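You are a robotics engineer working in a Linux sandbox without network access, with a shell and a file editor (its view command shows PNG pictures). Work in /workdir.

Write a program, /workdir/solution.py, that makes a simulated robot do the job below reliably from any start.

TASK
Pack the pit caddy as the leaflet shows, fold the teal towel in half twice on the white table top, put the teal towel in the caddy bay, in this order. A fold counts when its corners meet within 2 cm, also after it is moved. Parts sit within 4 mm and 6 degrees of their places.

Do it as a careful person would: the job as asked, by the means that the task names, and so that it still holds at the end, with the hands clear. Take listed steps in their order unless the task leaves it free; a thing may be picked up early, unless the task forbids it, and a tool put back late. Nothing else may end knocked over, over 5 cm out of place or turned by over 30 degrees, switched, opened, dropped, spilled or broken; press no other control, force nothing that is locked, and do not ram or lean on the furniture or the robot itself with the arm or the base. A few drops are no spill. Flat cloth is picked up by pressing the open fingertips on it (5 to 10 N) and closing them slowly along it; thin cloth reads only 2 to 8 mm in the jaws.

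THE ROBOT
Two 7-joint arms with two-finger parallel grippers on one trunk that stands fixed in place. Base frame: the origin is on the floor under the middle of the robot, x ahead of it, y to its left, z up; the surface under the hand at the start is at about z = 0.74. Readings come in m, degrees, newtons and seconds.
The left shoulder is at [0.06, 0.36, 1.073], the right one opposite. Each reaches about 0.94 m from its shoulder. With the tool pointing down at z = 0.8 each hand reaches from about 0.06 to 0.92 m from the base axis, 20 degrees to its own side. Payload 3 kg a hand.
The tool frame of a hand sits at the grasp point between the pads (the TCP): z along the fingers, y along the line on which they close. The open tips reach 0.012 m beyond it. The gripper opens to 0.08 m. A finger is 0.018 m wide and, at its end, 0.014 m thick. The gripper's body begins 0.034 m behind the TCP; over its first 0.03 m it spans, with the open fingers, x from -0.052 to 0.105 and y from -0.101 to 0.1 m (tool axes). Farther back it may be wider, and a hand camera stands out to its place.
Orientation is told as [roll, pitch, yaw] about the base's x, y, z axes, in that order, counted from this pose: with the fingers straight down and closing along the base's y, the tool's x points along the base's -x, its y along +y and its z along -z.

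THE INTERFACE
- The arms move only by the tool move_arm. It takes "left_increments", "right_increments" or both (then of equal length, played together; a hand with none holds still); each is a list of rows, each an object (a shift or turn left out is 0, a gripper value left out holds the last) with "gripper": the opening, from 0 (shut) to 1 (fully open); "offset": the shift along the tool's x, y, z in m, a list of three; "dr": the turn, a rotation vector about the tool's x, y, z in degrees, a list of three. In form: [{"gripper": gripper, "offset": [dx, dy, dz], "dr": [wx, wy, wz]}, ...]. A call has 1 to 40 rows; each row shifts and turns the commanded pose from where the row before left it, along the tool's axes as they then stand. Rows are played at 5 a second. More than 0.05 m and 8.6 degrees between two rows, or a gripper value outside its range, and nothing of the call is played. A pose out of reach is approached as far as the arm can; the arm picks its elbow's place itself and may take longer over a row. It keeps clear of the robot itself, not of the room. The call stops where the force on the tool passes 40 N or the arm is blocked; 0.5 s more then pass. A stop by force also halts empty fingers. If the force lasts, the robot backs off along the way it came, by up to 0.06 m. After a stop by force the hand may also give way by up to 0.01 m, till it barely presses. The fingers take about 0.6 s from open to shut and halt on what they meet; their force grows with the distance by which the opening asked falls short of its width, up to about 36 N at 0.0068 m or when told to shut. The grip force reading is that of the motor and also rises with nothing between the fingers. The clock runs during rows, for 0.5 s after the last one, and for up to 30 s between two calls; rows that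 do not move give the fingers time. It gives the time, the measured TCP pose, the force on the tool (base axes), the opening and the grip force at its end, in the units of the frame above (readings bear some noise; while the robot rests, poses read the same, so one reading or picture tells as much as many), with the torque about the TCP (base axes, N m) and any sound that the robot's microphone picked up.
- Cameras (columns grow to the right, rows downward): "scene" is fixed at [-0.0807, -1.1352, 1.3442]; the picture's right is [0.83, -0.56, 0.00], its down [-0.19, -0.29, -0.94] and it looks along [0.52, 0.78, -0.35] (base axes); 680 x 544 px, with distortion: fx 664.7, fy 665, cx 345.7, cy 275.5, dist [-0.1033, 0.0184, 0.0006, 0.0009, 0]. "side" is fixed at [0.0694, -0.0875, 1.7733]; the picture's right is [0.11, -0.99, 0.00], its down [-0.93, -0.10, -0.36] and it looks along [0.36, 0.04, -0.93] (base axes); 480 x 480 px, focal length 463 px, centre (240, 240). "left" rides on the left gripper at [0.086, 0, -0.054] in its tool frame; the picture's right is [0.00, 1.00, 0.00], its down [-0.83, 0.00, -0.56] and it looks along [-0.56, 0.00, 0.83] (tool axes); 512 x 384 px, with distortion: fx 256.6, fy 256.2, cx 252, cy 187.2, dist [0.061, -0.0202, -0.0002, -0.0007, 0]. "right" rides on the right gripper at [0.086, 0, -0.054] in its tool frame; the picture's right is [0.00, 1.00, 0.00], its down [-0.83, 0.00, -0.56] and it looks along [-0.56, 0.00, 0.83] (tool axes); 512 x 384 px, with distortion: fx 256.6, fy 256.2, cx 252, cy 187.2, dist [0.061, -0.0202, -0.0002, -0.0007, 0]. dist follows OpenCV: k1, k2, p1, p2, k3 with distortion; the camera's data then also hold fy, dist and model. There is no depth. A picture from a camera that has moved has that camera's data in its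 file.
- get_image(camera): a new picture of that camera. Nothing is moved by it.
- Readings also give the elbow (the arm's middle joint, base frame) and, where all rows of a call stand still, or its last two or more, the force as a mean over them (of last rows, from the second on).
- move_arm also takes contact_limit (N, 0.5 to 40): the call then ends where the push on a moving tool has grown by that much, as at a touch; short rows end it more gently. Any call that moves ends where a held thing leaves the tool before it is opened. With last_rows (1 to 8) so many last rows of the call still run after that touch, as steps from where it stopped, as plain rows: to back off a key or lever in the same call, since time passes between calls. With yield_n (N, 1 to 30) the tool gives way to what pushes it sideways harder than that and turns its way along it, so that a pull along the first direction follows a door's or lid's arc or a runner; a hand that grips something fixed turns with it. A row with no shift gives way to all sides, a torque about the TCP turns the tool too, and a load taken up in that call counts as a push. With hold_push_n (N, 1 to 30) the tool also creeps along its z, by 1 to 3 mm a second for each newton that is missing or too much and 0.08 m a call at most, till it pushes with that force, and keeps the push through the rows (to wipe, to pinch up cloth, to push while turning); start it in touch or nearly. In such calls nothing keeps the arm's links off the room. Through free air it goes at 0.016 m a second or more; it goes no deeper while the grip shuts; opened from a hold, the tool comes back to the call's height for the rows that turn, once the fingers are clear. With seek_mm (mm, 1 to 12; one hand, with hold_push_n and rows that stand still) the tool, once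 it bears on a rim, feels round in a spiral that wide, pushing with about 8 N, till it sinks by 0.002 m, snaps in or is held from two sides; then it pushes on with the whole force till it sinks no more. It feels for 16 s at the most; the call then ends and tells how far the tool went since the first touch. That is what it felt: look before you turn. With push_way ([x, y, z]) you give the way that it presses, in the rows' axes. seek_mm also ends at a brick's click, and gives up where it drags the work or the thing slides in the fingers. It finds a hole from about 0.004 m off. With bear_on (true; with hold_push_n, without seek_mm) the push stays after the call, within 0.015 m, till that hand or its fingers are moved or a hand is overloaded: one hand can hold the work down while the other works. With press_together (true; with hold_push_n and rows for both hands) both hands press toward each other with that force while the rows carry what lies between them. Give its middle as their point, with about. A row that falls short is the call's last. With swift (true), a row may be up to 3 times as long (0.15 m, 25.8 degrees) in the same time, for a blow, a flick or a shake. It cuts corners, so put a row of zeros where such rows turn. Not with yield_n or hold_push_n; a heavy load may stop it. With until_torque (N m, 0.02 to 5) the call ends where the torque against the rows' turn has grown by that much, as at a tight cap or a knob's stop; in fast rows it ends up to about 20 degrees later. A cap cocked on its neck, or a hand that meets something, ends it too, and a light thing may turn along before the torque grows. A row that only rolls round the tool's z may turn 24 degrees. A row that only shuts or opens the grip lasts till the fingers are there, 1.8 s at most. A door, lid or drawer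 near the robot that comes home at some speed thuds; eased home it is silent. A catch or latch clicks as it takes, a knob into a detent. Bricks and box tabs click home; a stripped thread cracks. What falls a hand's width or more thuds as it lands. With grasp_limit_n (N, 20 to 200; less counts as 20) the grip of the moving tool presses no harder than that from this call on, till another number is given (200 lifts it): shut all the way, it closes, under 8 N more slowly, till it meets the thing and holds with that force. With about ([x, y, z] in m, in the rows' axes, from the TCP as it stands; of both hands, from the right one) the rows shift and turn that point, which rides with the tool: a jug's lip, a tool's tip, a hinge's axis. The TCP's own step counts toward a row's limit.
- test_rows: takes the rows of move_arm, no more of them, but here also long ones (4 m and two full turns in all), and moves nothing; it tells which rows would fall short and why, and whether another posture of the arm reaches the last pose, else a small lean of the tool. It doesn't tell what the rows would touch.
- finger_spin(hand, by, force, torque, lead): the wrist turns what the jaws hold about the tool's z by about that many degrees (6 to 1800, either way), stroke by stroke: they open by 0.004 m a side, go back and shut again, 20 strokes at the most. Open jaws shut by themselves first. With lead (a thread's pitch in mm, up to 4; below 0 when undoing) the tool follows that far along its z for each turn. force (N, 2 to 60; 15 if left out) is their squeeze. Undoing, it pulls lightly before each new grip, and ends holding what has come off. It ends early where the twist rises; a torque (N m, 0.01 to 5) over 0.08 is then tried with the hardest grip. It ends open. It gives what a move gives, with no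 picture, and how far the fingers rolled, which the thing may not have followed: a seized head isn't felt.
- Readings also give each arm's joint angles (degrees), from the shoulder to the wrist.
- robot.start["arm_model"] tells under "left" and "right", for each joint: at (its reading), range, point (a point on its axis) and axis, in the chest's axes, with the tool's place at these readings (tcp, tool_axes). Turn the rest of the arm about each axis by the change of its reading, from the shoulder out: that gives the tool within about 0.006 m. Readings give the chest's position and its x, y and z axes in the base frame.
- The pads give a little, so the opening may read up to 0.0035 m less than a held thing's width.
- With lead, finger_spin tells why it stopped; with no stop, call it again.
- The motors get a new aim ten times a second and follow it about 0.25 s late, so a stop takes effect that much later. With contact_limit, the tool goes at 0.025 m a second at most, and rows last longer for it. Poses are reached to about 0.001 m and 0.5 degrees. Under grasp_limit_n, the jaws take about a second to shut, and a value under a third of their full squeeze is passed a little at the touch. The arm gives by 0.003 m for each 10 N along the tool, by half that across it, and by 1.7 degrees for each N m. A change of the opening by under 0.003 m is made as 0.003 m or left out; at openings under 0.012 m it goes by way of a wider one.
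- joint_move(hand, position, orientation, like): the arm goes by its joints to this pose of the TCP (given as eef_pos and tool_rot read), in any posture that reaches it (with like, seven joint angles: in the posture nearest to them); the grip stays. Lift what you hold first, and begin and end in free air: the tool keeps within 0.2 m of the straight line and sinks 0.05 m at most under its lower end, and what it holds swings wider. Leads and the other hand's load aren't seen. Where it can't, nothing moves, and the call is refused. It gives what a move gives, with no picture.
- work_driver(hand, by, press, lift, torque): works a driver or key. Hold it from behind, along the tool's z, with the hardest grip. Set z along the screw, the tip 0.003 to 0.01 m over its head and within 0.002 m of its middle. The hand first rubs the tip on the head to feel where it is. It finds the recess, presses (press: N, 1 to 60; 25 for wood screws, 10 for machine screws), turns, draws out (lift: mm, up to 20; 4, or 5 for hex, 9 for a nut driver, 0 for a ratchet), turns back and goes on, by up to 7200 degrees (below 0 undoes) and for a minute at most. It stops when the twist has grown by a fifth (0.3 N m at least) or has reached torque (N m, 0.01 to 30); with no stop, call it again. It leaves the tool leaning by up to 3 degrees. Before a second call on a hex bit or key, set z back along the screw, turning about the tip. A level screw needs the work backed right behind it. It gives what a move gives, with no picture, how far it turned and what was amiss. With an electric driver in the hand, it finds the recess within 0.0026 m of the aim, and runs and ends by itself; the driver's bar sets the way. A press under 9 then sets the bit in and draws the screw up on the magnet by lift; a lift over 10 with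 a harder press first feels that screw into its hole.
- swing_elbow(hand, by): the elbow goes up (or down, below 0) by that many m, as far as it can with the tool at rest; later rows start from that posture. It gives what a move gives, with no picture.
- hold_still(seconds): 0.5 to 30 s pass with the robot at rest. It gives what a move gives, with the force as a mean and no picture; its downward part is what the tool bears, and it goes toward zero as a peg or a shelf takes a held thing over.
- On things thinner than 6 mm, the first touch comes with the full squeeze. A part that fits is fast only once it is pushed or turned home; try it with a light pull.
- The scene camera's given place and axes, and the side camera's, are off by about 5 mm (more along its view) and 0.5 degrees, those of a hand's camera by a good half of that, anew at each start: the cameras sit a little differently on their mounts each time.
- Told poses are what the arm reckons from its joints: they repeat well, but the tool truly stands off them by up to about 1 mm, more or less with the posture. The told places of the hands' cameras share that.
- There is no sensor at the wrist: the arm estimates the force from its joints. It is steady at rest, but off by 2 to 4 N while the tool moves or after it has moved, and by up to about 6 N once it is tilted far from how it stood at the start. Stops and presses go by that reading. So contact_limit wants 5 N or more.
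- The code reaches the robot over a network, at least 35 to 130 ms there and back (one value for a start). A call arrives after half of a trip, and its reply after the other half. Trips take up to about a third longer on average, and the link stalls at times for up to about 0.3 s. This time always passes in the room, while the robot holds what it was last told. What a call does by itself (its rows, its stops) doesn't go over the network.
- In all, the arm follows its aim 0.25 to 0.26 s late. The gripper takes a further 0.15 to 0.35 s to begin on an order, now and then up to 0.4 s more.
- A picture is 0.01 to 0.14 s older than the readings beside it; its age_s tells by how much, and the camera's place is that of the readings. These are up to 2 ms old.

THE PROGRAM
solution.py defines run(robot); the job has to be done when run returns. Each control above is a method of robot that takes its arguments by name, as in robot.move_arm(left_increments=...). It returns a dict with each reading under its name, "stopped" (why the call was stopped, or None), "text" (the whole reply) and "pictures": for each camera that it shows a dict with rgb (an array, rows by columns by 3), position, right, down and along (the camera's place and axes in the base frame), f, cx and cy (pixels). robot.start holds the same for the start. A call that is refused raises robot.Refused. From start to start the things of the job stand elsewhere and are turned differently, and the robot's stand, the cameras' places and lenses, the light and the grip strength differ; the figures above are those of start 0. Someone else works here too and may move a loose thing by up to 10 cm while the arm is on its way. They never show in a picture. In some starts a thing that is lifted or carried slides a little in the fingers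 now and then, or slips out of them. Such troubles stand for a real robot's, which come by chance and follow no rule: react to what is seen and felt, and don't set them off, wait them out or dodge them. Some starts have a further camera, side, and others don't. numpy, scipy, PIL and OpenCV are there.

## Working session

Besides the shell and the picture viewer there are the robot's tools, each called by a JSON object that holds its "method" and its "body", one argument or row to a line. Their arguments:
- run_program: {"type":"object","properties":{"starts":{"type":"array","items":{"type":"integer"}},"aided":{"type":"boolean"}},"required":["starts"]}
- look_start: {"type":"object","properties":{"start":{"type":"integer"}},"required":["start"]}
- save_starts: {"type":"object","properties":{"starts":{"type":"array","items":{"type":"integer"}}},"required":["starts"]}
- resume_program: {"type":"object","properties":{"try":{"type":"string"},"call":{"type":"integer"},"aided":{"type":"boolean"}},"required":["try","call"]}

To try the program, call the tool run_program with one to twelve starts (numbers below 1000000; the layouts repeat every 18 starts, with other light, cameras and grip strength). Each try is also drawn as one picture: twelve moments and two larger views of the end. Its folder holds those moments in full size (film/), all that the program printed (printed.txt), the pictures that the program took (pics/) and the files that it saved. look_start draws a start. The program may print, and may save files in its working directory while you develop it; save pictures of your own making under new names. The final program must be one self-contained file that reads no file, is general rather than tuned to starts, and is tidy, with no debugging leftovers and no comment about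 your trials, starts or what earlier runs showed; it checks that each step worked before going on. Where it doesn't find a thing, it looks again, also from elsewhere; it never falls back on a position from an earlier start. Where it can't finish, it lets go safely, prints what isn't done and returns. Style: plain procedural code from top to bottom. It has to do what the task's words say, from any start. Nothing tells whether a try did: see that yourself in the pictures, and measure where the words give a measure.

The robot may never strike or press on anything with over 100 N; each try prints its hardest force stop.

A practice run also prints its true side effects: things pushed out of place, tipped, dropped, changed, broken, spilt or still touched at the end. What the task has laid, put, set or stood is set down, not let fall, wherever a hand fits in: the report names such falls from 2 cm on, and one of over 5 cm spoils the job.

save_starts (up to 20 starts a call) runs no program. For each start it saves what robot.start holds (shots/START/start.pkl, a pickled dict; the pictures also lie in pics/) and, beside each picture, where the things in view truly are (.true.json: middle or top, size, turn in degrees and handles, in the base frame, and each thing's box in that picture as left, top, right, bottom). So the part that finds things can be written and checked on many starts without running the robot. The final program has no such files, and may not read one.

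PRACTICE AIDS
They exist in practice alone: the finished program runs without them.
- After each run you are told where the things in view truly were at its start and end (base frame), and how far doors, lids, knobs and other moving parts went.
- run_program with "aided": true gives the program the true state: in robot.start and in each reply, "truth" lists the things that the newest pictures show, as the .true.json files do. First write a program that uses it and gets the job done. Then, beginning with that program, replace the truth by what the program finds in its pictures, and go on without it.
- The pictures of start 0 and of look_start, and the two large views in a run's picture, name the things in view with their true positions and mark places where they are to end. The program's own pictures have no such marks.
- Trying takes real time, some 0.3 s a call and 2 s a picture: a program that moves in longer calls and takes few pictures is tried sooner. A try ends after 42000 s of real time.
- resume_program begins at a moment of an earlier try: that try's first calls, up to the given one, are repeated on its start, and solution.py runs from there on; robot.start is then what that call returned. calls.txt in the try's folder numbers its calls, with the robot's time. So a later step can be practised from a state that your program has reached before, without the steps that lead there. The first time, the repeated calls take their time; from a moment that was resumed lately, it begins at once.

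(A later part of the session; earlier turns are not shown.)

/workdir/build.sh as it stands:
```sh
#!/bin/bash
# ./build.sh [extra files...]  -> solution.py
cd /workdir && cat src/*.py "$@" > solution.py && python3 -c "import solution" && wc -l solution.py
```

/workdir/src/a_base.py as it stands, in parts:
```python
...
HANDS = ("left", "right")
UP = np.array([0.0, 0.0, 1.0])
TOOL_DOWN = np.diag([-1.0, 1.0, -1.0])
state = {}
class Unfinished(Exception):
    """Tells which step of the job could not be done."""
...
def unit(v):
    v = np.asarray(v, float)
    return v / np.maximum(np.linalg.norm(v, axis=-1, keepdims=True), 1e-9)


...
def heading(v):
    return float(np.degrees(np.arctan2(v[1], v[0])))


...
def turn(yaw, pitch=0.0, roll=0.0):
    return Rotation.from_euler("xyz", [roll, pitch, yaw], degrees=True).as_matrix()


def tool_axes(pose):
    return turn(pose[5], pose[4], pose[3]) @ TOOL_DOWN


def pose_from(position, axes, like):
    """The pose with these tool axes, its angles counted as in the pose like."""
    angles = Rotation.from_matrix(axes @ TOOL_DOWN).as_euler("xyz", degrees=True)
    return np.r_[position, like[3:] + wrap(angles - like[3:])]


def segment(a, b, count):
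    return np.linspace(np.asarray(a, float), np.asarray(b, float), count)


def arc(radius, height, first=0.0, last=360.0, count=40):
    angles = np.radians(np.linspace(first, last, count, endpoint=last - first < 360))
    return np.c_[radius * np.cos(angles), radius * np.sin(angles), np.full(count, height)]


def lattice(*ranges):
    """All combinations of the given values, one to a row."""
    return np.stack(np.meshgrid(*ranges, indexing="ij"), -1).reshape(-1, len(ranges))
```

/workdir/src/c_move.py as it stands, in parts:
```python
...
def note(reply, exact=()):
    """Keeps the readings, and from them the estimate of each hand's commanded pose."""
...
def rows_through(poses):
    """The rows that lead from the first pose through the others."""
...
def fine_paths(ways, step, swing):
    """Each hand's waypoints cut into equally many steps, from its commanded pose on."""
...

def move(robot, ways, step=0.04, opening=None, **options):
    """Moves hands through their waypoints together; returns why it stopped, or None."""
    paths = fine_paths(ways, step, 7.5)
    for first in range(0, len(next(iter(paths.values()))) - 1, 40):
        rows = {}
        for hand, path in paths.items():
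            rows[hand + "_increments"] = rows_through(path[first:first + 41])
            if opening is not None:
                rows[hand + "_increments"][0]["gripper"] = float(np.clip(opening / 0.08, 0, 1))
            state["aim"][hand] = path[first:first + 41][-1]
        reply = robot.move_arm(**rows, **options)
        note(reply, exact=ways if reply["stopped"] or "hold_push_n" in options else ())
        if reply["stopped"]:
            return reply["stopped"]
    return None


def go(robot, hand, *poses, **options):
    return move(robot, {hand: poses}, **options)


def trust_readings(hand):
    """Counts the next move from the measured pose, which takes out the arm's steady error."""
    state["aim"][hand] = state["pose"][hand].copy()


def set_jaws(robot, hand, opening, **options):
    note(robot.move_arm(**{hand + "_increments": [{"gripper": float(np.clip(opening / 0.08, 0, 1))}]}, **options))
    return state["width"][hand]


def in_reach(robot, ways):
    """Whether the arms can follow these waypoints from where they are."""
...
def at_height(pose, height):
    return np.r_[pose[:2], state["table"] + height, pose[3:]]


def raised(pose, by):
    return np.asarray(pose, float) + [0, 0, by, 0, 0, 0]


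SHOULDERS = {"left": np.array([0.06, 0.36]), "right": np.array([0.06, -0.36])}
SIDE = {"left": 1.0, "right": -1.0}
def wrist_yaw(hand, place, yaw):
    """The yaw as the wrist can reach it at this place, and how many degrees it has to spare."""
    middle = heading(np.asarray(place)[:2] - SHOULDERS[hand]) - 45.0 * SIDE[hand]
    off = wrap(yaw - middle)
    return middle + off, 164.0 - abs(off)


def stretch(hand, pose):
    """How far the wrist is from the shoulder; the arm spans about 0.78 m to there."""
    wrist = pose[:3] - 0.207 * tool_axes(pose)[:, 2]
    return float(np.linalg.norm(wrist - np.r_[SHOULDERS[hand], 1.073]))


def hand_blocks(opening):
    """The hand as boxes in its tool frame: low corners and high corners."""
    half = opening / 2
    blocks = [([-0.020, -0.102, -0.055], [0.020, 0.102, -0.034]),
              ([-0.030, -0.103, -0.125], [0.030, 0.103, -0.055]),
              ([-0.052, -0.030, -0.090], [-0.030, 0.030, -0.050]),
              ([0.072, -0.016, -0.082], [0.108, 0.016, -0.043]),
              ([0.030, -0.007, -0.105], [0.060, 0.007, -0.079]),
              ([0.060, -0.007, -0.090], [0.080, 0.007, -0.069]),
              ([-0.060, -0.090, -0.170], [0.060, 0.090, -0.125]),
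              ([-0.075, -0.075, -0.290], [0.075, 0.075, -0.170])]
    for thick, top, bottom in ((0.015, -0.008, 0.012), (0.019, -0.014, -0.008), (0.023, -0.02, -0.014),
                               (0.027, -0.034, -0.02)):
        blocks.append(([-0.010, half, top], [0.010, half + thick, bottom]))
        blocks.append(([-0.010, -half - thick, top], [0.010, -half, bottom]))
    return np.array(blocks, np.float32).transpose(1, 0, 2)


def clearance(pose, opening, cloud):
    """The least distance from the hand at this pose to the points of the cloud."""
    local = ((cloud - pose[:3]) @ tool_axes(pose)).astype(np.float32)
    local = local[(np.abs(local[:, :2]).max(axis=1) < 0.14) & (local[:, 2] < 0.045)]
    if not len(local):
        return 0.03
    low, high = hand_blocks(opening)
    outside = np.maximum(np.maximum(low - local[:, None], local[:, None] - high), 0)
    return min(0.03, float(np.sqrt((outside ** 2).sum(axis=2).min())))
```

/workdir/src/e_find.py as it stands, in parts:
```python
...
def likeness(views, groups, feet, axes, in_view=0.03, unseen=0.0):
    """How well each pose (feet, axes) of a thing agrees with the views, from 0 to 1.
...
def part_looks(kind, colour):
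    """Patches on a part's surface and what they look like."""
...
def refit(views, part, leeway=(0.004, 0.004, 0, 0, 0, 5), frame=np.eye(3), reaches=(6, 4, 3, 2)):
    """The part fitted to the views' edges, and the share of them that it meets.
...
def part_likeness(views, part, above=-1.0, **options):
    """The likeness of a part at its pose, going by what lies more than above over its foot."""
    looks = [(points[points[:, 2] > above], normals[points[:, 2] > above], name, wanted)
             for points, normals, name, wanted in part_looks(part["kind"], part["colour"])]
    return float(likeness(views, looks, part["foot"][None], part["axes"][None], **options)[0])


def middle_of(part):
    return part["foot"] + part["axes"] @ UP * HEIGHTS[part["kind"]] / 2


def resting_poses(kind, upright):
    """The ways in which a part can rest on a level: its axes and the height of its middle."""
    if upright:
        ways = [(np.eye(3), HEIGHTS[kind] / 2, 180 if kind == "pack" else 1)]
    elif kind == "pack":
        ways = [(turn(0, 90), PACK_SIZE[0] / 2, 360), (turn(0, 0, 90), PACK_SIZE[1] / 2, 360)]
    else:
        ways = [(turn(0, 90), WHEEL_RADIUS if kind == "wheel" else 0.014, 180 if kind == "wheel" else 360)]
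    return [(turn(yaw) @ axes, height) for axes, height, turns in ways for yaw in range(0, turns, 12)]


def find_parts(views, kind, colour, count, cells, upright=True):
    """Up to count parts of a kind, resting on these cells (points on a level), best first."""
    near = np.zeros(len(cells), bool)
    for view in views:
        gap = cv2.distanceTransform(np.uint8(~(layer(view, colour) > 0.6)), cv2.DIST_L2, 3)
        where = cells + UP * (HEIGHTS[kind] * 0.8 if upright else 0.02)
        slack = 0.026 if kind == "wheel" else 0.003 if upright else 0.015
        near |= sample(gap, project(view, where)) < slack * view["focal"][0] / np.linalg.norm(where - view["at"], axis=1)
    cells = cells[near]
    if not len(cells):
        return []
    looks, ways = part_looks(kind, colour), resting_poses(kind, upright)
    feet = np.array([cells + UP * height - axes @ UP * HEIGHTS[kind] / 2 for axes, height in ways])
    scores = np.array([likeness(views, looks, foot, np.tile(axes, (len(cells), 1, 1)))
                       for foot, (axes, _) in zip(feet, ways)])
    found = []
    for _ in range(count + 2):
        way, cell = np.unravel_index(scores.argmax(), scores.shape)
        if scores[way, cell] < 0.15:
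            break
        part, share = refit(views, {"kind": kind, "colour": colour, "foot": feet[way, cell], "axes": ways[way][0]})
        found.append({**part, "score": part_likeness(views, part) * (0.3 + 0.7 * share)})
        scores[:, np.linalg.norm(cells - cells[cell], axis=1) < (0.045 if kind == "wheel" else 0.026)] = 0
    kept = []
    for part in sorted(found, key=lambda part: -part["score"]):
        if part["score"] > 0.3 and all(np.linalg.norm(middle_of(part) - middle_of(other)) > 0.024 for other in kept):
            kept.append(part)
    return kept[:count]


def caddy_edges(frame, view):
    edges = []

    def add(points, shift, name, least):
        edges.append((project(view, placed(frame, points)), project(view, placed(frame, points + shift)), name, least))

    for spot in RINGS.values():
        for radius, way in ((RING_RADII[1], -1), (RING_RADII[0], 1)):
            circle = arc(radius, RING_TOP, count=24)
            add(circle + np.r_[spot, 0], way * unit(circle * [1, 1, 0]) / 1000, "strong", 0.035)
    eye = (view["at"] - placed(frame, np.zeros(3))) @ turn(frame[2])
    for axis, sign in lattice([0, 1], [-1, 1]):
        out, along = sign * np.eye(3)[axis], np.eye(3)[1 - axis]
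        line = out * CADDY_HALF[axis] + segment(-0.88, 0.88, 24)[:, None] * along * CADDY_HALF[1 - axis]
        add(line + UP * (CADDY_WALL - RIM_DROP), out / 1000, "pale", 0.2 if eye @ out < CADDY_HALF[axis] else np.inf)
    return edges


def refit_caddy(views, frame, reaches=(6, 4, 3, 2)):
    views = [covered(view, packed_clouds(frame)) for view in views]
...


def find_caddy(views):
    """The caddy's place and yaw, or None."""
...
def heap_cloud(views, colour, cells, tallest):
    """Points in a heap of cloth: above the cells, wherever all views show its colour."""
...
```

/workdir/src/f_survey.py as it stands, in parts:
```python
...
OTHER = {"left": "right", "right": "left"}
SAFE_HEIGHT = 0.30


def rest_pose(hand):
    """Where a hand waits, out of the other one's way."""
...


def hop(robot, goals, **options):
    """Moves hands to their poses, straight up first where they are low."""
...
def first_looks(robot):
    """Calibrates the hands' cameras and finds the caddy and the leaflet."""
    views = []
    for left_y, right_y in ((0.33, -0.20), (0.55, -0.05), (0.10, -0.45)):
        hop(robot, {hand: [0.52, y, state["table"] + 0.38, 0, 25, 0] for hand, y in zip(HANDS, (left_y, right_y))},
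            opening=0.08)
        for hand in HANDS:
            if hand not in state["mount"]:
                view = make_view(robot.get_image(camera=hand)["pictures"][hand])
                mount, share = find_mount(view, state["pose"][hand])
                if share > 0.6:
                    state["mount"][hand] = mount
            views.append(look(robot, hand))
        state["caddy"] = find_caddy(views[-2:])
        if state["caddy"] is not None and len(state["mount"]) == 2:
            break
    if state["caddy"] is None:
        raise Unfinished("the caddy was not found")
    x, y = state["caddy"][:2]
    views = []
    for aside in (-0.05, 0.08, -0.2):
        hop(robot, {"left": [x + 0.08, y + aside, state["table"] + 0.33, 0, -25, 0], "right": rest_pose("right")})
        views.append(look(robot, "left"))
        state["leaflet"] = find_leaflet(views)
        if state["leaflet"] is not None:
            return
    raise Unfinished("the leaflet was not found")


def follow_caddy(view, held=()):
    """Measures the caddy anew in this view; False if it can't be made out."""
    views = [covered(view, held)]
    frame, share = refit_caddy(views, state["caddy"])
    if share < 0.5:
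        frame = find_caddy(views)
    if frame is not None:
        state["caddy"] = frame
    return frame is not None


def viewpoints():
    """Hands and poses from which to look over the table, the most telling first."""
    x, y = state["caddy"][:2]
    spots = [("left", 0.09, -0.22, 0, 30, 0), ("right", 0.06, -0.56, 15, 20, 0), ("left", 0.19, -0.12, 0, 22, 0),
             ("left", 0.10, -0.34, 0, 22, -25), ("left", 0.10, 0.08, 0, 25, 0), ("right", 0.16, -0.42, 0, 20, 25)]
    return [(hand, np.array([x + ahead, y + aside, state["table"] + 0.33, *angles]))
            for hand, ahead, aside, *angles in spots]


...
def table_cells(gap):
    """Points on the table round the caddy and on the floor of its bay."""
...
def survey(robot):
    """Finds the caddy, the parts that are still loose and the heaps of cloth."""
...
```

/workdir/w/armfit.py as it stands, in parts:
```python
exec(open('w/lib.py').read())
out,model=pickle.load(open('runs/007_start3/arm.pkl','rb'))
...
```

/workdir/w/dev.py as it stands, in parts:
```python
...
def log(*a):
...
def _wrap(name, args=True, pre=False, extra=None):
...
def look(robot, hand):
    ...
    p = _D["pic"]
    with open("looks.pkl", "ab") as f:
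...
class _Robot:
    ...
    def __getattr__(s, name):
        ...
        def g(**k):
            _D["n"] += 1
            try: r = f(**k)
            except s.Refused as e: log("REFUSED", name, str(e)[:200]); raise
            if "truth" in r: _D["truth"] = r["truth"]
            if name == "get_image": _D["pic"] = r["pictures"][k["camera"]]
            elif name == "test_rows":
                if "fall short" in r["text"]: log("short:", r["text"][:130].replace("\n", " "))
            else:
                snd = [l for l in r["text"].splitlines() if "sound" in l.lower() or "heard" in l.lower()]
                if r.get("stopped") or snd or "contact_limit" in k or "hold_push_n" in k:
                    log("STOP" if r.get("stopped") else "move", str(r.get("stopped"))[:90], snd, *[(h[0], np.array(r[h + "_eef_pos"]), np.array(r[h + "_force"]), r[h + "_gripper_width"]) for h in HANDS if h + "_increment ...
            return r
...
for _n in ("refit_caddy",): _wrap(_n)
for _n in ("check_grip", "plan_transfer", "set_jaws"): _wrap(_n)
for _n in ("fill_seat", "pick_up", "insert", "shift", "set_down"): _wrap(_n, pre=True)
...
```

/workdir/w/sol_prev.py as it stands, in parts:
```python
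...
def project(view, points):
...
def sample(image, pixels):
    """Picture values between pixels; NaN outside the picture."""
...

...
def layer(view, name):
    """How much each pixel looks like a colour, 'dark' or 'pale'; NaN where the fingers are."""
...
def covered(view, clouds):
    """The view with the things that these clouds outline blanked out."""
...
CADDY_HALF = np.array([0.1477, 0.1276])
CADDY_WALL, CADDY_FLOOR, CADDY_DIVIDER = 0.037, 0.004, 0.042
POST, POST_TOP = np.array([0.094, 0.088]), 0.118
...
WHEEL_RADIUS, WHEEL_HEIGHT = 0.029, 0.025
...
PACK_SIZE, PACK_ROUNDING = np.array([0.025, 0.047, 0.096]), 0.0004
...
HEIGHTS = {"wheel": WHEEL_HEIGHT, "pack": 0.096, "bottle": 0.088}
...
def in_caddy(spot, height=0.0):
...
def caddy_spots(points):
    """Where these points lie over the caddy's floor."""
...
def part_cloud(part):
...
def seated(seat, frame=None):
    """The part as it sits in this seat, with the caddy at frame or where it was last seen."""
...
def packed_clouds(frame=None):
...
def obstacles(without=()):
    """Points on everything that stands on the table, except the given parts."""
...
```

```bash
cd /workdir && python3 - <<'EOF'
s=open('src/c_move.py').read()
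a=s.index('def move(robot'); b=s.index('def go(robot')
s=s[:a]+'''def move(robot, ways, step=0.04, opening=None, **options):
    """Moves hands through their waypoints together; returns why it stopped, or None."""
    paths = fine_paths(ways, step, 7.5)
    for first in range(0, len(next(iter(paths.values()))) - 1, 40):
        rows = {}
        for hand, path in paths.items():
            rows[hand + "_increments"] = rows_through(path[first:first + 41])
            if opening is not None:
                rows[hand + "_increments"][0]["gripper"] = float(np.clip(opening / 0.08, 0, 1))
            state["aim"][hand] = path[first:first + 41][-1]
        reply = robot.move_arm(**rows, **options)
        note(reply, exact=ways if reply["stopped"] or "hold_push_n" in options else ())
        for hand in ways:
            if SIDE[hand] * reply[hand + "_elbow"][1] > 0.46 and reply[hand + "_elbow"][2] < 1.33:
                note(robot.swing_elbow(hand=hand, by=0.1))
        if reply["stopped"]:
            return reply["stopped"]
    return None


'''+s[b:]
a=s.index('def stretch('); b=s.index('def hand_blocks')
s=s[:a]+'''def strain(hand, pose):
    """How awkward a pose is for the arm, from 0 (easy) to 1 and more (not to be used)."""
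    fingers = tool_axes(pose)[:, 2]
    wrist = pose[:3] - 0.207 * fingers - np.r_[SHOULDERS[hand], 1.073]
    stretch = np.linalg.norm(wrist)
    bend = 10 + 100 * stretch - np.degrees(np.arcsin(fingers[:2] @ unit(wrist[:2])))
    return max(0.0, (stretch - 0.68) / 0.11, (0.42 - stretch) / 0.12, (40 - bend) / 20,
               (60 - wrist_yaw(hand, pose, pose[5])[1]) / 45)


'''+s[b:]
s=s.replace('''def clearance(pose, opening, cloud):
    """The least distance from the hand at this pose to the points of the cloud."""
    local = ((cloud - pose[:3]) @ tool_axes(pose)).astype(np.float32)
    local = local[(np.abs(local[:, :2]).max(axis=1) < 0.14) & (local[:, 2] < 0.045)]
    if not len(local):
        return 0.03
    low, high = hand_blocks(opening)
''','''def clearance(pose, opening, cloud):
    """The least distance from the hand at this pose to the cloud's points; 0 at the table or a wall."""
    axes = tool_axes(pose)
    low, high = hand_blocks(opening)
    middles, sizes = pose[:3] + (low + high) / 2 @ axes.T, (high - low) / 2 @ np.abs(axes.T)
    if (middles - sizes)[:, 2].min() < state["table"] + 0.001 or ((middles + sizes)[:, :2] > state["walls"]).any():
        return 0.0
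    local = ((cloud - pose[:3]) @ axes).astype(np.float32)
    local = local[(np.abs(local[:, :2]).max(axis=1) < 0.14) & (local[:, 2] < 0.045)]
    if not len(local):
        return 0.03
''')
open('src/c_move.py','w').write(s)

s=open('src/f_survey.py').read()
s=s.replace('''    x, y = state["caddy"][:2]
    views = []
''','''    x, y = state["caddy"][:2]
    state["walls"] = np.array([x, y]) + ROOM
    views = []
''')
s=s.replace('''SAFE_HEIGHT = 0.30
''','''SAFE_HEIGHT = 0.30
ROOM = np.array([0.46, 0.30])  # The hands stay this near to the caddy ahead and to the left, where walls stand.
''')
open('src/f_survey.py','w').write(s)

s=open('src/e_find.py').read()
a=s.index('def find_parts'); b=s.index('def caddy_edges')
s=s[:a]+'''def resting_at(part, cell, axes, height):
    """The part with these axes and its middle at that height over the cell."""
    return {**part, "foot": cell + UP * height - axes @ UP * HEIGHTS[part["kind"]] / 2, "axes": axes}


def search_parts(views, kind, colour, count, cells, upright):
    """The likeliest poses of a kind of part on these cells, each with a score."""
    near = np.zeros(len(cells), bool)
    for view in views:
        gap = cv2.distanceTransform(np.uint8(~(layer(view, colour) > 0.6)), cv2.DIST_L2, 3)
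        where = cells + UP * (HEIGHTS[kind] * 0.8 if upright else 0.02)
        slack = 0.026 if kind == "wheel" else 0.003 if upright else 0.015
        near |= sample(gap, project(view, where)) < slack * view["focal"][0] / np.linalg.norm(where - view["at"], axis=1)
    cells = cells[near]
    if not len(cells):
        return []
    blank, looks, ways = {"kind": kind, "colour": colour}, part_looks(kind, colour), resting_poses(kind, upright)
    scores = np.array([likeness(views, looks, resting_at(blank, cells, *way)["foot"], way[0][None]) for way in ways])
    found = []
    for _ in range(count + 2):
        way, cell = np.unravel_index(scores.argmax(), scores.shape)
        if scores[way, cell] < 0.15:
            break
        part, share = refit(views, resting_at(blank, cells[cell], *ways[way]))
        found.append({**part, "score": part_likeness(views, part) * (0.3 + 0.7 * share)})
        scores[:, np.linalg.norm(cells - cells[cell], axis=1) < (0.045 if kind == "wheel" else 0.026)] = 0
    return found


def find_parts(views, kind, colour, count, cells):
    """Up to count parts of a kind, standing or fallen over on these cells (points on a level), best first."""
    found = []
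    for upright in (True, False):
        candidates, found = found + search_parts(views, kind, colour, count, cells, upright), []
        for part in sorted(candidates, key=lambda part: -part["score"]):
            apart = 0.026 if all(map(stands, found + [part])) else 0.045
            if part["score"] > 0.3 and all(np.linalg.norm(middle_of(part) - middle_of(other)) > apart for other in found):
                found.append(part)
        if sum(part["score"] > 0.65 for part in found) >= count:
            break
    return found[:count]


'''+s[b:]
s=s.replace('''def resting_poses(''','''def stands(part):
    return part["axes"][2, 2] > 0.7


def resting_poses(''')
open('src/e_find.py','w').write(s)
EOF
cat > src/g_pack.py <<'EOF'


# ---------------------------------------------------------------- packing the caddy

# Where a part is held, counted from its foot: standing, and when it has fallen over.
GRIP_HEIGHTS = {"wheel": (0.027, 0.015), "pack": (0.082, 0.072), "bottle": (0.0705, 0.044)}
# The hand's pitch for packing. A wheel is held aslant, so that the post passes beside the hand.
PACKING_PITCHES = {"wheel": (38,), "pack": (0, 20), "bottle": (0, 20)}
SHIFTING_PITCHES, RIGHTING_PITCHES = (0, -20, 20), (50, -20, -33)
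GRIP_FORCE, GRIP_ROOM, RELEASE_ROOM = 25, 0.018, 0.006


def grip_at(pose, part):
    """The part as seen from the tool frame at this pose, with its width between the fingers."""
    axes = tool_axes(pose).T @ part["axes"]
    width = {"wheel": 2 * WHEEL_RADIUS, "pack": PACK_SIZE[np.abs(axes[1]).argmax()],
             "bottle": 0.0176 if stands(part) else 0.028}[part["kind"]]
    return {"width": width, **part, "foot": (part["foot"] - pose[:3]) @ tool_axes(pose), "axes": axes}


def in_hand(hand, grip):
    pose = state["pose"][hand]
    return {**grip, "foot": pose[:3] + tool_axes(pose) @ grip["foot"], "axes": tool_axes(pose) @ grip["axes"]}


def holding_pose(hand, grip, goal):
    """The pose at which the held part is at the goal."""
    axes = goal["axes"] @ grip["axes"].T
    pose = pose_from(goal["foot"] - axes @ grip["foot"], axes)
    pose[5] = wrist_yaw(hand, pose, pose[5])[0]
    return pose


def rating(hand, pose, opening, room, cloud):
    """How good a pose is for the hand, if it comes down on it with room to spare; None if it won't do."""
    effort = max(strain(hand, pose), strain(hand, raised(pose, 0.12)))
    if effort >= 1:
        return None
    gap = room * 0.7
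    for by in (0, 0.02, 0.05):
        gap = min(gap, clearance(raised(pose, by), opening + room, cloud) + by / 50)
        if gap < room / 5:
            return None
    return gap - 0.006 * effort - 2e-5 * abs(pose[5]) - 1e-4 * abs(pose[4])


def near_to(part, cloud):
    return cloud[np.linalg.norm(cloud - part["foot"], axis=1) < 0.33]


def grasps_for(hand, part, pitches, cloud):
    """Poses in which a hand can take the part, the best first."""
    axis = part["axes"][:, 2]
    place = part["foot"] + axis * GRIP_HEIGHTS[part["kind"]][not stands(part)]
    place[2] = max(place[2], state["table"] + 0.018)
    first = heading(part["axes"][:, 0] if stands(part) else axis)
    yaws = first + np.arange(0, 360, 10 if stands(part) and part["kind"] != "pack" else 180)
    cloud, rated = near_to(part, cloud), []
    for yaw, pitch in lattice(yaws, pitches):
        pose = np.r_[place, 0, pitch, wrist_yaw(hand, place, yaw)[0]]
        rated.append((rating(hand, pose, grip_at(pose, part)["width"], GRIP_ROOM, cloud), pose))
    return [pose for _, pose in sorted((pair for pair in rated if pair[0] is not None), key=lambda pair: -pair[0])]


def puts_for(hand, grip, goals, cloud):
    """The goals to which the hand can bring the held part, each with the hand's pose there, the best first."""
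    rated = []
    for goal in goals:
        pose = holding_pose(hand, grip, goal)
        if abs(pose[3]) < 5 and abs(pose[4]) < 72:
            value = rating(hand, pose, grip["width"], RELEASE_ROOM, near_to(goal, cloud))
            if value is not None:
                rated.append((value - goal["cost"], goal, pose))
    return [(goal, pose) for _, goal, pose in sorted(rated, key=lambda entry: -entry[0])]


def carry_height(start, end, cloud):
    """A height at which the hand and its part pass over everything between two poses."""
    lowest = POST_TOP + 0.015 + max(start[2], end[2] if abs(start[4] - end[4]) > 5 else 0) - state["table"]
    for height in np.arange(lowest, SAFE_HEIGHT, 0.03):
        if all(clearance(at_height(pose, height), 0.08, cloud) > 0.015 for pose in segment(start, end, 12)):
            return height
    return SAFE_HEIGHT


def plan_transfer(robot, hand, part, goals, pitches):
    """How a hand can bring the part to one of the goals: its grasp, that goal and the height between; or None."""
    cloud = obstacles([part])
    grasps, tests = grasps_for(hand, part, pitches, cloud), 0
    while grasps and goals and tests < 16:
        grasp = grasps[0]
        grasps = [other for other in grasps if np.abs(other - grasp).max() > 12]
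        tests += 1
        if not in_reach(robot, {hand: [at_height(grasp, 0.2), grasp]}):
            continue
        for goal, put in puts_for(hand, grip_at(grasp, part), goals, cloud)[:7:2]:
            height = carry_height(grasp, put, cloud)
            above = at_height(grasp, height)
            tests += 1
            if in_reach(robot, {hand: [above, grasp, above, at_height(put, height), put]}):
                return grasp, goal, height
    return None


def nothing_moved(view):
    """Whether the loose parts that show in this view are still where they were found."""
    for part in state["parts"]:
        distance = np.linalg.norm(middle_of(part) - view["at"])
        nearer = [part_cloud(other) for other in state["parts"]
                  if np.linalg.norm(middle_of(other) - view["at"]) < distance - 1e-6]
        if distance < 0.35 and part_likeness([covered(view, nearer + packed_clouds())], part,
                                             in_view=0.12, unseen=1.0) < 0.25:
            return False
    return True


def holds(hand, grip):
    return abs(state["width"][hand] + 0.001 - grip["width"]) < 0.004


def let_go(robot, hand, height):
    """Opens the fingers a little and draws the hand straight up to this height."""
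    set_jaws(robot, hand, state["width"][hand] + RELEASE_ROOM + 0.001)
    go(robot, hand, raised(state["aim"][hand], 0.025), step=0.01)
    go(robot, hand, at_height(state["aim"][hand], height))


def pick_up(robot, hand, part, grasp, height):
    """Takes the part and lifts it; returns how it sits in the hand, or None."""
    grip = grip_at(grasp, part)
    if hop(robot, {hand: at_height(grasp, max(height, 0.2))}, opening=grip["width"] + GRIP_ROOM):
        return None
    for over in (0.04, 0.0):
        view = look(robot, hand)
        part, share = refit([view], part)
        if share < 0.4 or part_likeness([view], part) < 0.35 or (over and not nothing_moved(view)):
            return None
        grasp = holding_pose(hand, grip, part)
        trust_readings(hand)
        if go(robot, hand, raised(grasp, over), **({"step": 0.02} if over else {"contact_limit": 8})):
            return None
    set_jaws(robot, hand, 0, grasp_limit_n=GRIP_FORCE)
    if not holds(hand, grip):
        let_go(robot, hand, height)
        return None
    grip = grip_at(state["pose"][hand], part)
    grip["foot"][1] = 0.0
    seen, share = refit([look(robot, hand)], in_hand(hand, grip), (0.002, 0.0002, 0, 0, 0, 0), turn(grasp[5]))
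    if share > 0.5:
        grip = grip_at(state["pose"][hand], seen)
    if go(robot, hand, raised(grasp, 0.03), step=0.015) is None:
        go(robot, hand, at_height(grasp, height))
    return grip


def check_grip(view, hand, grip):
    """How the part sits in the hand now that it may have slid; None if it is gone."""
    if not holds(hand, grip):
        return None
    frame = turn(state["pose"][hand][5])
    seen, share = refit([view], in_hand(hand, grip), (0.0003, 0, 0.004, 0, 0, 0), frame, (12, 6, 3, 2))
    turned, better = refit([view], seen, (0.004, 0, 0.004, 0, 8, 0), frame, (16, 10, 6, 3, 2))
    if better > max(share + 0.15, 0.5):
        seen, share = turned, better
    return grip_at(state["pose"][hand], seen) if share > 0.4 else grip


def carry(robot, hand, grip, goal, height):
    """Brings the held part over the goal; False if it is lost or the arm doesn't get there."""
    for _ in range(3):
        if not holds(hand, grip):
            return False
        if go(robot, hand, at_height(state["aim"][hand], height),
              at_height(holding_pose(hand, grip, goal), height)) is None:
            return True
    return False


def set_down(robot, hand, grip, goal, height):
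    """Carries the held part to a free place on the table and leaves it there."""
    if not carry(robot, hand, grip, goal, height) and holds(hand, grip):
        raise Unfinished("the arm is held up with a part in its hand")
    grip = check_grip(look(robot, hand), hand, grip)
    if grip is not None:
        put = holding_pose(hand, grip, goal)
        go(robot, hand, raised(put, 0.02), step=0.02)
        go(robot, hand, raised(put, -0.004), contact_limit=6)
        let_go(robot, hand, height)


def seat_goal(seat, spin, lift):
    """The part in its seat, turned about its axis and released a little over its rest."""
    part = seated(seat)
    return {**part, "foot": part["foot"] + UP * lift, "axes": turn(spin) @ part["axes"],
            "spin": spin, "lift": lift, "cost": 0.3 * lift}


def insert(robot, grip, seat, goal, height):
    """Lowers the left hand's part into its seat. Returns whether it went in, and the grip if it is still held."""
    clear = seat["rim"] - seat["rest"] - goal["lift"]
    for nudge in ((0, 0), (0, 0), (1, 0), (-1, 0), (0, 1), (0, -1)):
        if not carry(robot, "left", grip, goal, height):
            break
        for close in (False, True):
            view = look(robot, "left")
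            grip = check_grip(view, "left", grip)
            if grip is None:
                return False, None
            if not follow_caddy(covered(view, [part_cloud(in_hand("left", grip))]), search=not close) and not close:
                return False, grip
            goal = seat_goal(seat, goal["spin"], goal["lift"])
            put = holding_pose("left", grip, goal) + np.r_[0.0015 * np.array(nudge), 0, 0, 0, 0]
            trust_readings("left")
            if np.linalg.norm(put[:2] - state["aim"]["left"][:2]) > 0.004:
                go(robot, "left", np.r_[put[:2], state["aim"]["left"][2], put[3:]])
            go(robot, "left", raised(put, clear + (0.004 if close else 0.012)), step=0.02)
        for push in (6, 10):
            go(robot, "left", raised(put, 0 if goal["lift"] else -0.002), contact_limit=push)
            if state["pose"]["left"][2] < put[2] + 0.003 and holds("left", grip):
                return True, grip
    return False, grip if holds("left", grip) else None


def free_places(part, count=6):
    """Points on the bare table, near the caddy and far from other things, where there is room for the part."""
    cells = table_cells(0.03)
    cells = cells[cells[:, 2] == state["table"]]
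    round_about = cells[:, None] + np.vstack([arc(0.07, 0, count=8), np.zeros(3)])
    white = np.nan_to_num([sample(layer(view, "white"), project(view, round_about)) for view in state["views"]])
    cells = cells[white.max(axis=0).min(axis=1) > 0.5]
    room = cKDTree(obstacles([part])[:, :2]).query(cells[:, :2])[0]
    merit = np.minimum(room, 0.13) - 0.15 * np.linalg.norm(cells - in_caddy([0.03, -0.25]), axis=1)
    merit[room < (0.045 if stands(part) else 0.065)] = -np.inf
    places = []
    while len(places) < count and np.isfinite(merit).any():
        places.append(cells[merit.argmax()])
        merit[np.linalg.norm(cells - places[-1], axis=1) < 0.05] = -np.inf
    return places


def transfer(robot, part, goals, pitches):
    """Has one of the hands bring the part to one of the goals on the table; False if neither can."""
    for hand in HANDS:
        if goals and grasps_for(hand, part, pitches, obstacles([part])):
            hop(robot, {OTHER[hand]: rest_pose(OTHER[hand])})
            plan = plan_transfer(robot, hand, part, goals, pitches)
            if plan:
                grip = pick_up(robot, hand, part, plan[0], plan[2])
                if grip is not None:
                    set_down(robot, hand, grip, *plan[1:])
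                return True
    return False


def shift(robot, part):
    """Stands the part where it can be taken for packing, or lays it where it can be stood up."""
    kind, cloud, places = part["kind"], obstacles([part]), free_places(part)

    def goals_for(axes, height):
        return [{**resting_at(part, place, turn(yaw) @ axes, height), "cost": 0.0005 * rank}
                for rank, place in enumerate(places) for yaw in range(0, 360, 30)]

    standing = goals_for(np.eye(3), HEIGHTS[kind] / 2)
    if kind == "pack":
        standing = [goal for goal in standing if grasps_for("left", goal, PACKING_PITCHES[kind], cloud)]
    else:
        standing = [goal for first in range(0, len(standing), 12) for goal in standing[first:first + 12]
                    * bool(grasps_for("left", standing[first], PACKING_PITCHES[kind], cloud))]
    if stands(part):
        elsewhere = [goal for goal in standing if kind == "pack" or np.linalg.norm(goal["foot"] - part["foot"]) > 0.02]
        return transfer(robot, part, elsewhere, SHIFTING_PITCHES)
    if transfer(robot, part, standing, RIGHTING_PITCHES):
        return True
    level = CADDY_FLOOR * (np.abs(caddy_spots(middle_of(part))) < CADDY_HALF).all()
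    lying = [goal for goal in goals_for(part["axes"], middle_of(part)[2] - state["table"] - level)
             if any(puts_for("left", grip_at(grasp, goal), standing[:24], cloud)
                    for grasp in grasps_for("left", goal, RIGHTING_PITCHES, cloud))]
    return transfer(robot, part, lying, SHIFTING_PITCHES)


def make_room(robot, parts):
    """Shifts one of these parts, which can't be packed from where they are, or else a part next to one."""
    def distance(other):
        return min(np.linalg.norm(other["foot"] - part["foot"]) for part in parts)

    for part in sorted(state["parts"], key=distance):
        if distance(part) < 0.17 and shift(robot, part):
            return


def fill_seat(robot, seat):
    """One attempt at bringing a fitting part into the seat."""
    survey(robot)
    hop(robot, {"right": rest_pose("right")})
    kind = seat["kind"]
    fitting = [part for part in state["parts"] if (part["kind"], part["colour"]) == (kind, seat["colour"])]
    goals = [seat_goal(seat, spin, lift) for spin in range(0, 360, 180 if kind == "pack" else 10)
             for lift in ((0.0, 0.004, 0.008, 0.012) if kind == "wheel" else (0.0,))]
    for part in sorted(filter(stands, fitting), key=lambda part: np.linalg.norm(part["foot"][:2] - state["caddy"][:2])):
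        plan = plan_transfer(robot, "left", part, goals, PACKING_PITCHES[kind])
        if plan:
            break
    else:
        if fitting:
            make_room(robot, fitting)
        return
    grasp, goal, height = plan
    grip = pick_up(robot, "left", part, grasp, height)
    if grip is None:
        return
    went_in, grip = insert(robot, grip, seat, goal, height)
    if went_in:
        let_go(robot, "left", 0.18)
        view = look(robot, "left")
        follow_caddy(covered(view, [part_cloud(seated(seat))]), search=False)
        seen, _ = refit([view], seated(seat), (0.002, 0.002, 0.002, 0, 0, 2))
        seat["filled"] = part_likeness([view], seen, above=0.01 if kind == "wheel" else 0.05) > 0.4
    elif grip is not None:
        set_down(robot, "left", grip, part, height)


def pack_caddy(robot):
    for seat in state["seats"]:
        for _ in range(10):
            fill_seat(robot, seat)
            if seat["filled"]:
                break
        else:
            raise Unfinished(f"a {seat['colour']} {seat['kind']} could not be packed")
EOF
python3 - <<'EOF'
s=open('/workdir/src/a_base.py').read()
a=s.index('def pose_from'); b=s.index('def segment')
s=s[:a]+'''def pose_from(position, axes):
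    return np.r_[position, Rotation.from_matrix(axes @ TOOL_DOWN).as_euler("xyz", degrees=True)]


'''+s[b:]
open('/workdir/src/a_base.py','w').write(s)
s=open('/workdir/src/f_survey.py').read()
a=s.index('def follow_caddy'); b=s.index('def viewpoints')
s=s[:a]+'''def follow_caddy(view, search=True):
    """Measures the caddy anew in this view; False if it can't be made out."""
    frame, share = refit_caddy([view], state["caddy"])
    if share < 0.55:
        frame = find_caddy([view]) if search else None
    if frame is not None:
        state["caddy"] = frame
    return frame is not None


'''+s[b:]
open('/workdir/src/f_survey.py','w').write(s)
s=open('/workdir/w/dev.py').read()
s=s.replace('''for _n in ("check_grip", "plan_transfer", "set_jaws"): _wrap(_n)''','''for _n in ("check_grip", "set_jaws"): _wrap(_n)
_wrap("plan_transfer", args=False)''')
s=s.replace('''            elif name == "test_rows":''','''            elif name == "swing_elbow": log("SWING", k, r["left_elbow"], r["right_elbow"])
            elif name == "test_rows":''')
s=s.replace('str(r.get("stopped"))[:90]','str(r.get("stopped")).replace("the force on the tool changed by as much as was asked","touch").split(";")[0][:90]')
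open('/workdir/w/dev.py','w').write(s)
EOF
./build.sh w/dev.py
cat > w/t2.py <<'EOF'
exec(open('w/lib.py').read())
import time
L={s['n']:s for s in looks('runs/005_start3')}; s=L[397]; state.update(s['state']); state['walls']=state['caddy'][:2]+ROOM; state['heaps']={}
V=[covered(s['view'],packed_clouds())]; state['views']=V
t=time.time(); P=find_parts(V,'bottle','yellow',1,table_cells(.004)); print(P,middle_of(P[0]),time.time()-t)
state['parts']=P+find_parts(V,'bottle','red',1,table_cells(.004)); state['heaps']['towel']=heap_cloud(V,'teal',table_cells(.012),.075)
def transfer(robot,part,goals,pitches):
    cl=obstacles([part]); G=grasps_for('left',part,pitches,cl); print('goals',len(goals),G)
    for g in G: print([(q['foot'].round(2),p.round(2)) for q,p in puts_for('left',grip_at(g,part),goals,cl)[:2]])
t=time.time(); shift(None,P[0]); print(time.time()-t)
EOF
python3 w/t2.py
```

```text
1301 solution.py
[{'kind': 'bottle', 'colour': 'yellow', 'foot': array([0.6595, 0.2261, 0.754 ]), 'axes': array([[-0.    , -0.9976, -0.069 ],
       [ 0.    , -0.069 ,  0.9976],
       [-1.    ,  0.    ,  0.    ]]), 'score': np.float64(0.7971358061958915)}] [0.6565 0.2699 0.754 ] 0.26421332359313965
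goals 72 []
goals 65 []
1.781648874282837
```

```bash
cd /workdir && python3 - <<'EOF'
s=open('src/g_pack.py').read()
s=s.replace('''def in_hand(hand, grip):''','''def span_of(grip):
    """How wide the part is between the open fingers, which is more than its width if it lies askew."""
    points = part_cloud(grip)
    between = (np.abs(points[:, 0]) < 0.012) & (np.abs(points[:, 2]) < 0.011)
    return max(grip["width"], 2 * np.abs(points[between, 1]).max(initial=0) - 0.001)


def in_hand(hand, grip):''')
s=s.replace('''    yaws = first + np.arange(0, 360, 10 if stands(part) and part["kind"] != "pack" else 180)
    cloud, rated = near_to(part, cloud), []
    for yaw, pitch in lattice(yaws, pitches):
        pose = np.r_[place, 0, pitch, wrist_yaw(hand, place, yaw)[0]]
        rated.append((rating(hand, pose, grip_at(pose, part)["width"], GRIP_ROOM, cloud), pose))
    return [pose for _, pose in sorted((pair for pair in rated if pair[0] is not None), key=lambda pair: -pair[0])]
''','''    any_yaw = pitches == SHIFTING_PITCHES or (stands(part) and part["kind"] != "pack")
    cloud, rated = near_to(part, cloud), []
    for yaw, pitch in lattice(first + np.arange(0, 360, 10 if any_yaw else 180), pitches):
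        pose = np.r_[place, 0, pitch, wrist_yaw(hand, place, yaw)[0]]
        grip = grip_at(pose, part)
        opening = span_of(grip)
        value = rating(hand, pose, opening, GRIP_ROOM, cloud) if opening + GRIP_ROOM < 0.08 else None
        if value is not None:
            rated.append((value - opening + grip["width"], pose))
    return [pose for _, pose in sorted(rated, key=lambda pair: -pair[0])]
''')
s=s.replace('''opening=grip["width"] + GRIP_ROOM):''','''opening=span_of(grip) + GRIP_ROOM):''')
s=s.replace('''    set_jaws(robot, hand, 0, grasp_limit_n=GRIP_FORCE)
    if not holds(hand, grip):
        let_go(robot, hand, height)
        return None
    grip = grip_at(state["pose"][hand], part)
''','''    width = set_jaws(robot, hand, 0, grasp_limit_n=GRIP_FORCE) + 0.001
    if not grip["width"] - 0.004 < width < span_of(grip) + 0.004:
        let_go(robot, hand, height)
        return None
    grip = grip_at(state["pose"][hand], {**part, "width": width})
''')
s=s.replace('''        if abs(pose[3]) < 5 and abs(pose[4]) < 72:''','''        if abs(pose[3]) < 5 and abs(pose[4]) < 72:''')
open('src/g_pack.py','w').write(s)
EOF
python3 w/t2.py | cut -c1-400 | tail -8; ./build.sh w/dev.py
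```

```text
       [-1.    ,  0.    ,  0.    ]]), 'score': np.float64(0.7971358061958915)}] [0.6565 0.2699 0.754 ] 0.24823689460754395
goals 72 []
goals 65 [array([  0.6565,   0.2699,   0.758 ,   0.    , -20.    ,  53.9586]), array([   0.6565,    0.2699,    0.758 ,    0.    ,   20.    , -126.0414]), array([ 0.6565,  0.2699,  0.758 ,  0.    ,  0.    , 53.9586]), array([   0.6565,    0.2699,    0.758 ,    0.    ,    0.    , -126.0414])]
[(array([0.53, 0.16, 0.75]), array([  0.55,   0.2 ,   0.76,  -0.  , -20.  ,  23.96])), (array([0.53, 0.1 , 0.75]), array([  0.55,   0.14,   0.76,  -0.  , -20.  ,  23.96]))]
[(array([0.58, 0.22, 0.75]), array([ 0.55,  0.2 ,  0.76, -0.  , 20.  , -6.04])), (array([0.57, 0.24, 0.75]), array([ 0.55,  0.2 ,  0.76, -0.  , 20.  , 23.96]))]
[(array([0.51, 0.17, 0.75]), array([ 0.55,  0.2 ,  0.76,  0.  ,  0.  , -6.04])), (array([0.53, 0.16, 0.75]), array([ 0.55,  0.2 ,  0.76,  0.  ,  0.  , 23.96]))]
[(array([0.58, 0.22, 0.75]), array([ 0.55,  0.2 ,  0.76,  0.  ,  0.  , -6.04])), (array([0.57, 0.24, 0.75]), array([ 0.55,  0.2 ,  0.76,  0.  ,  0.  , 23.96]))]
2.3398149013519287
1312 solution.py
```

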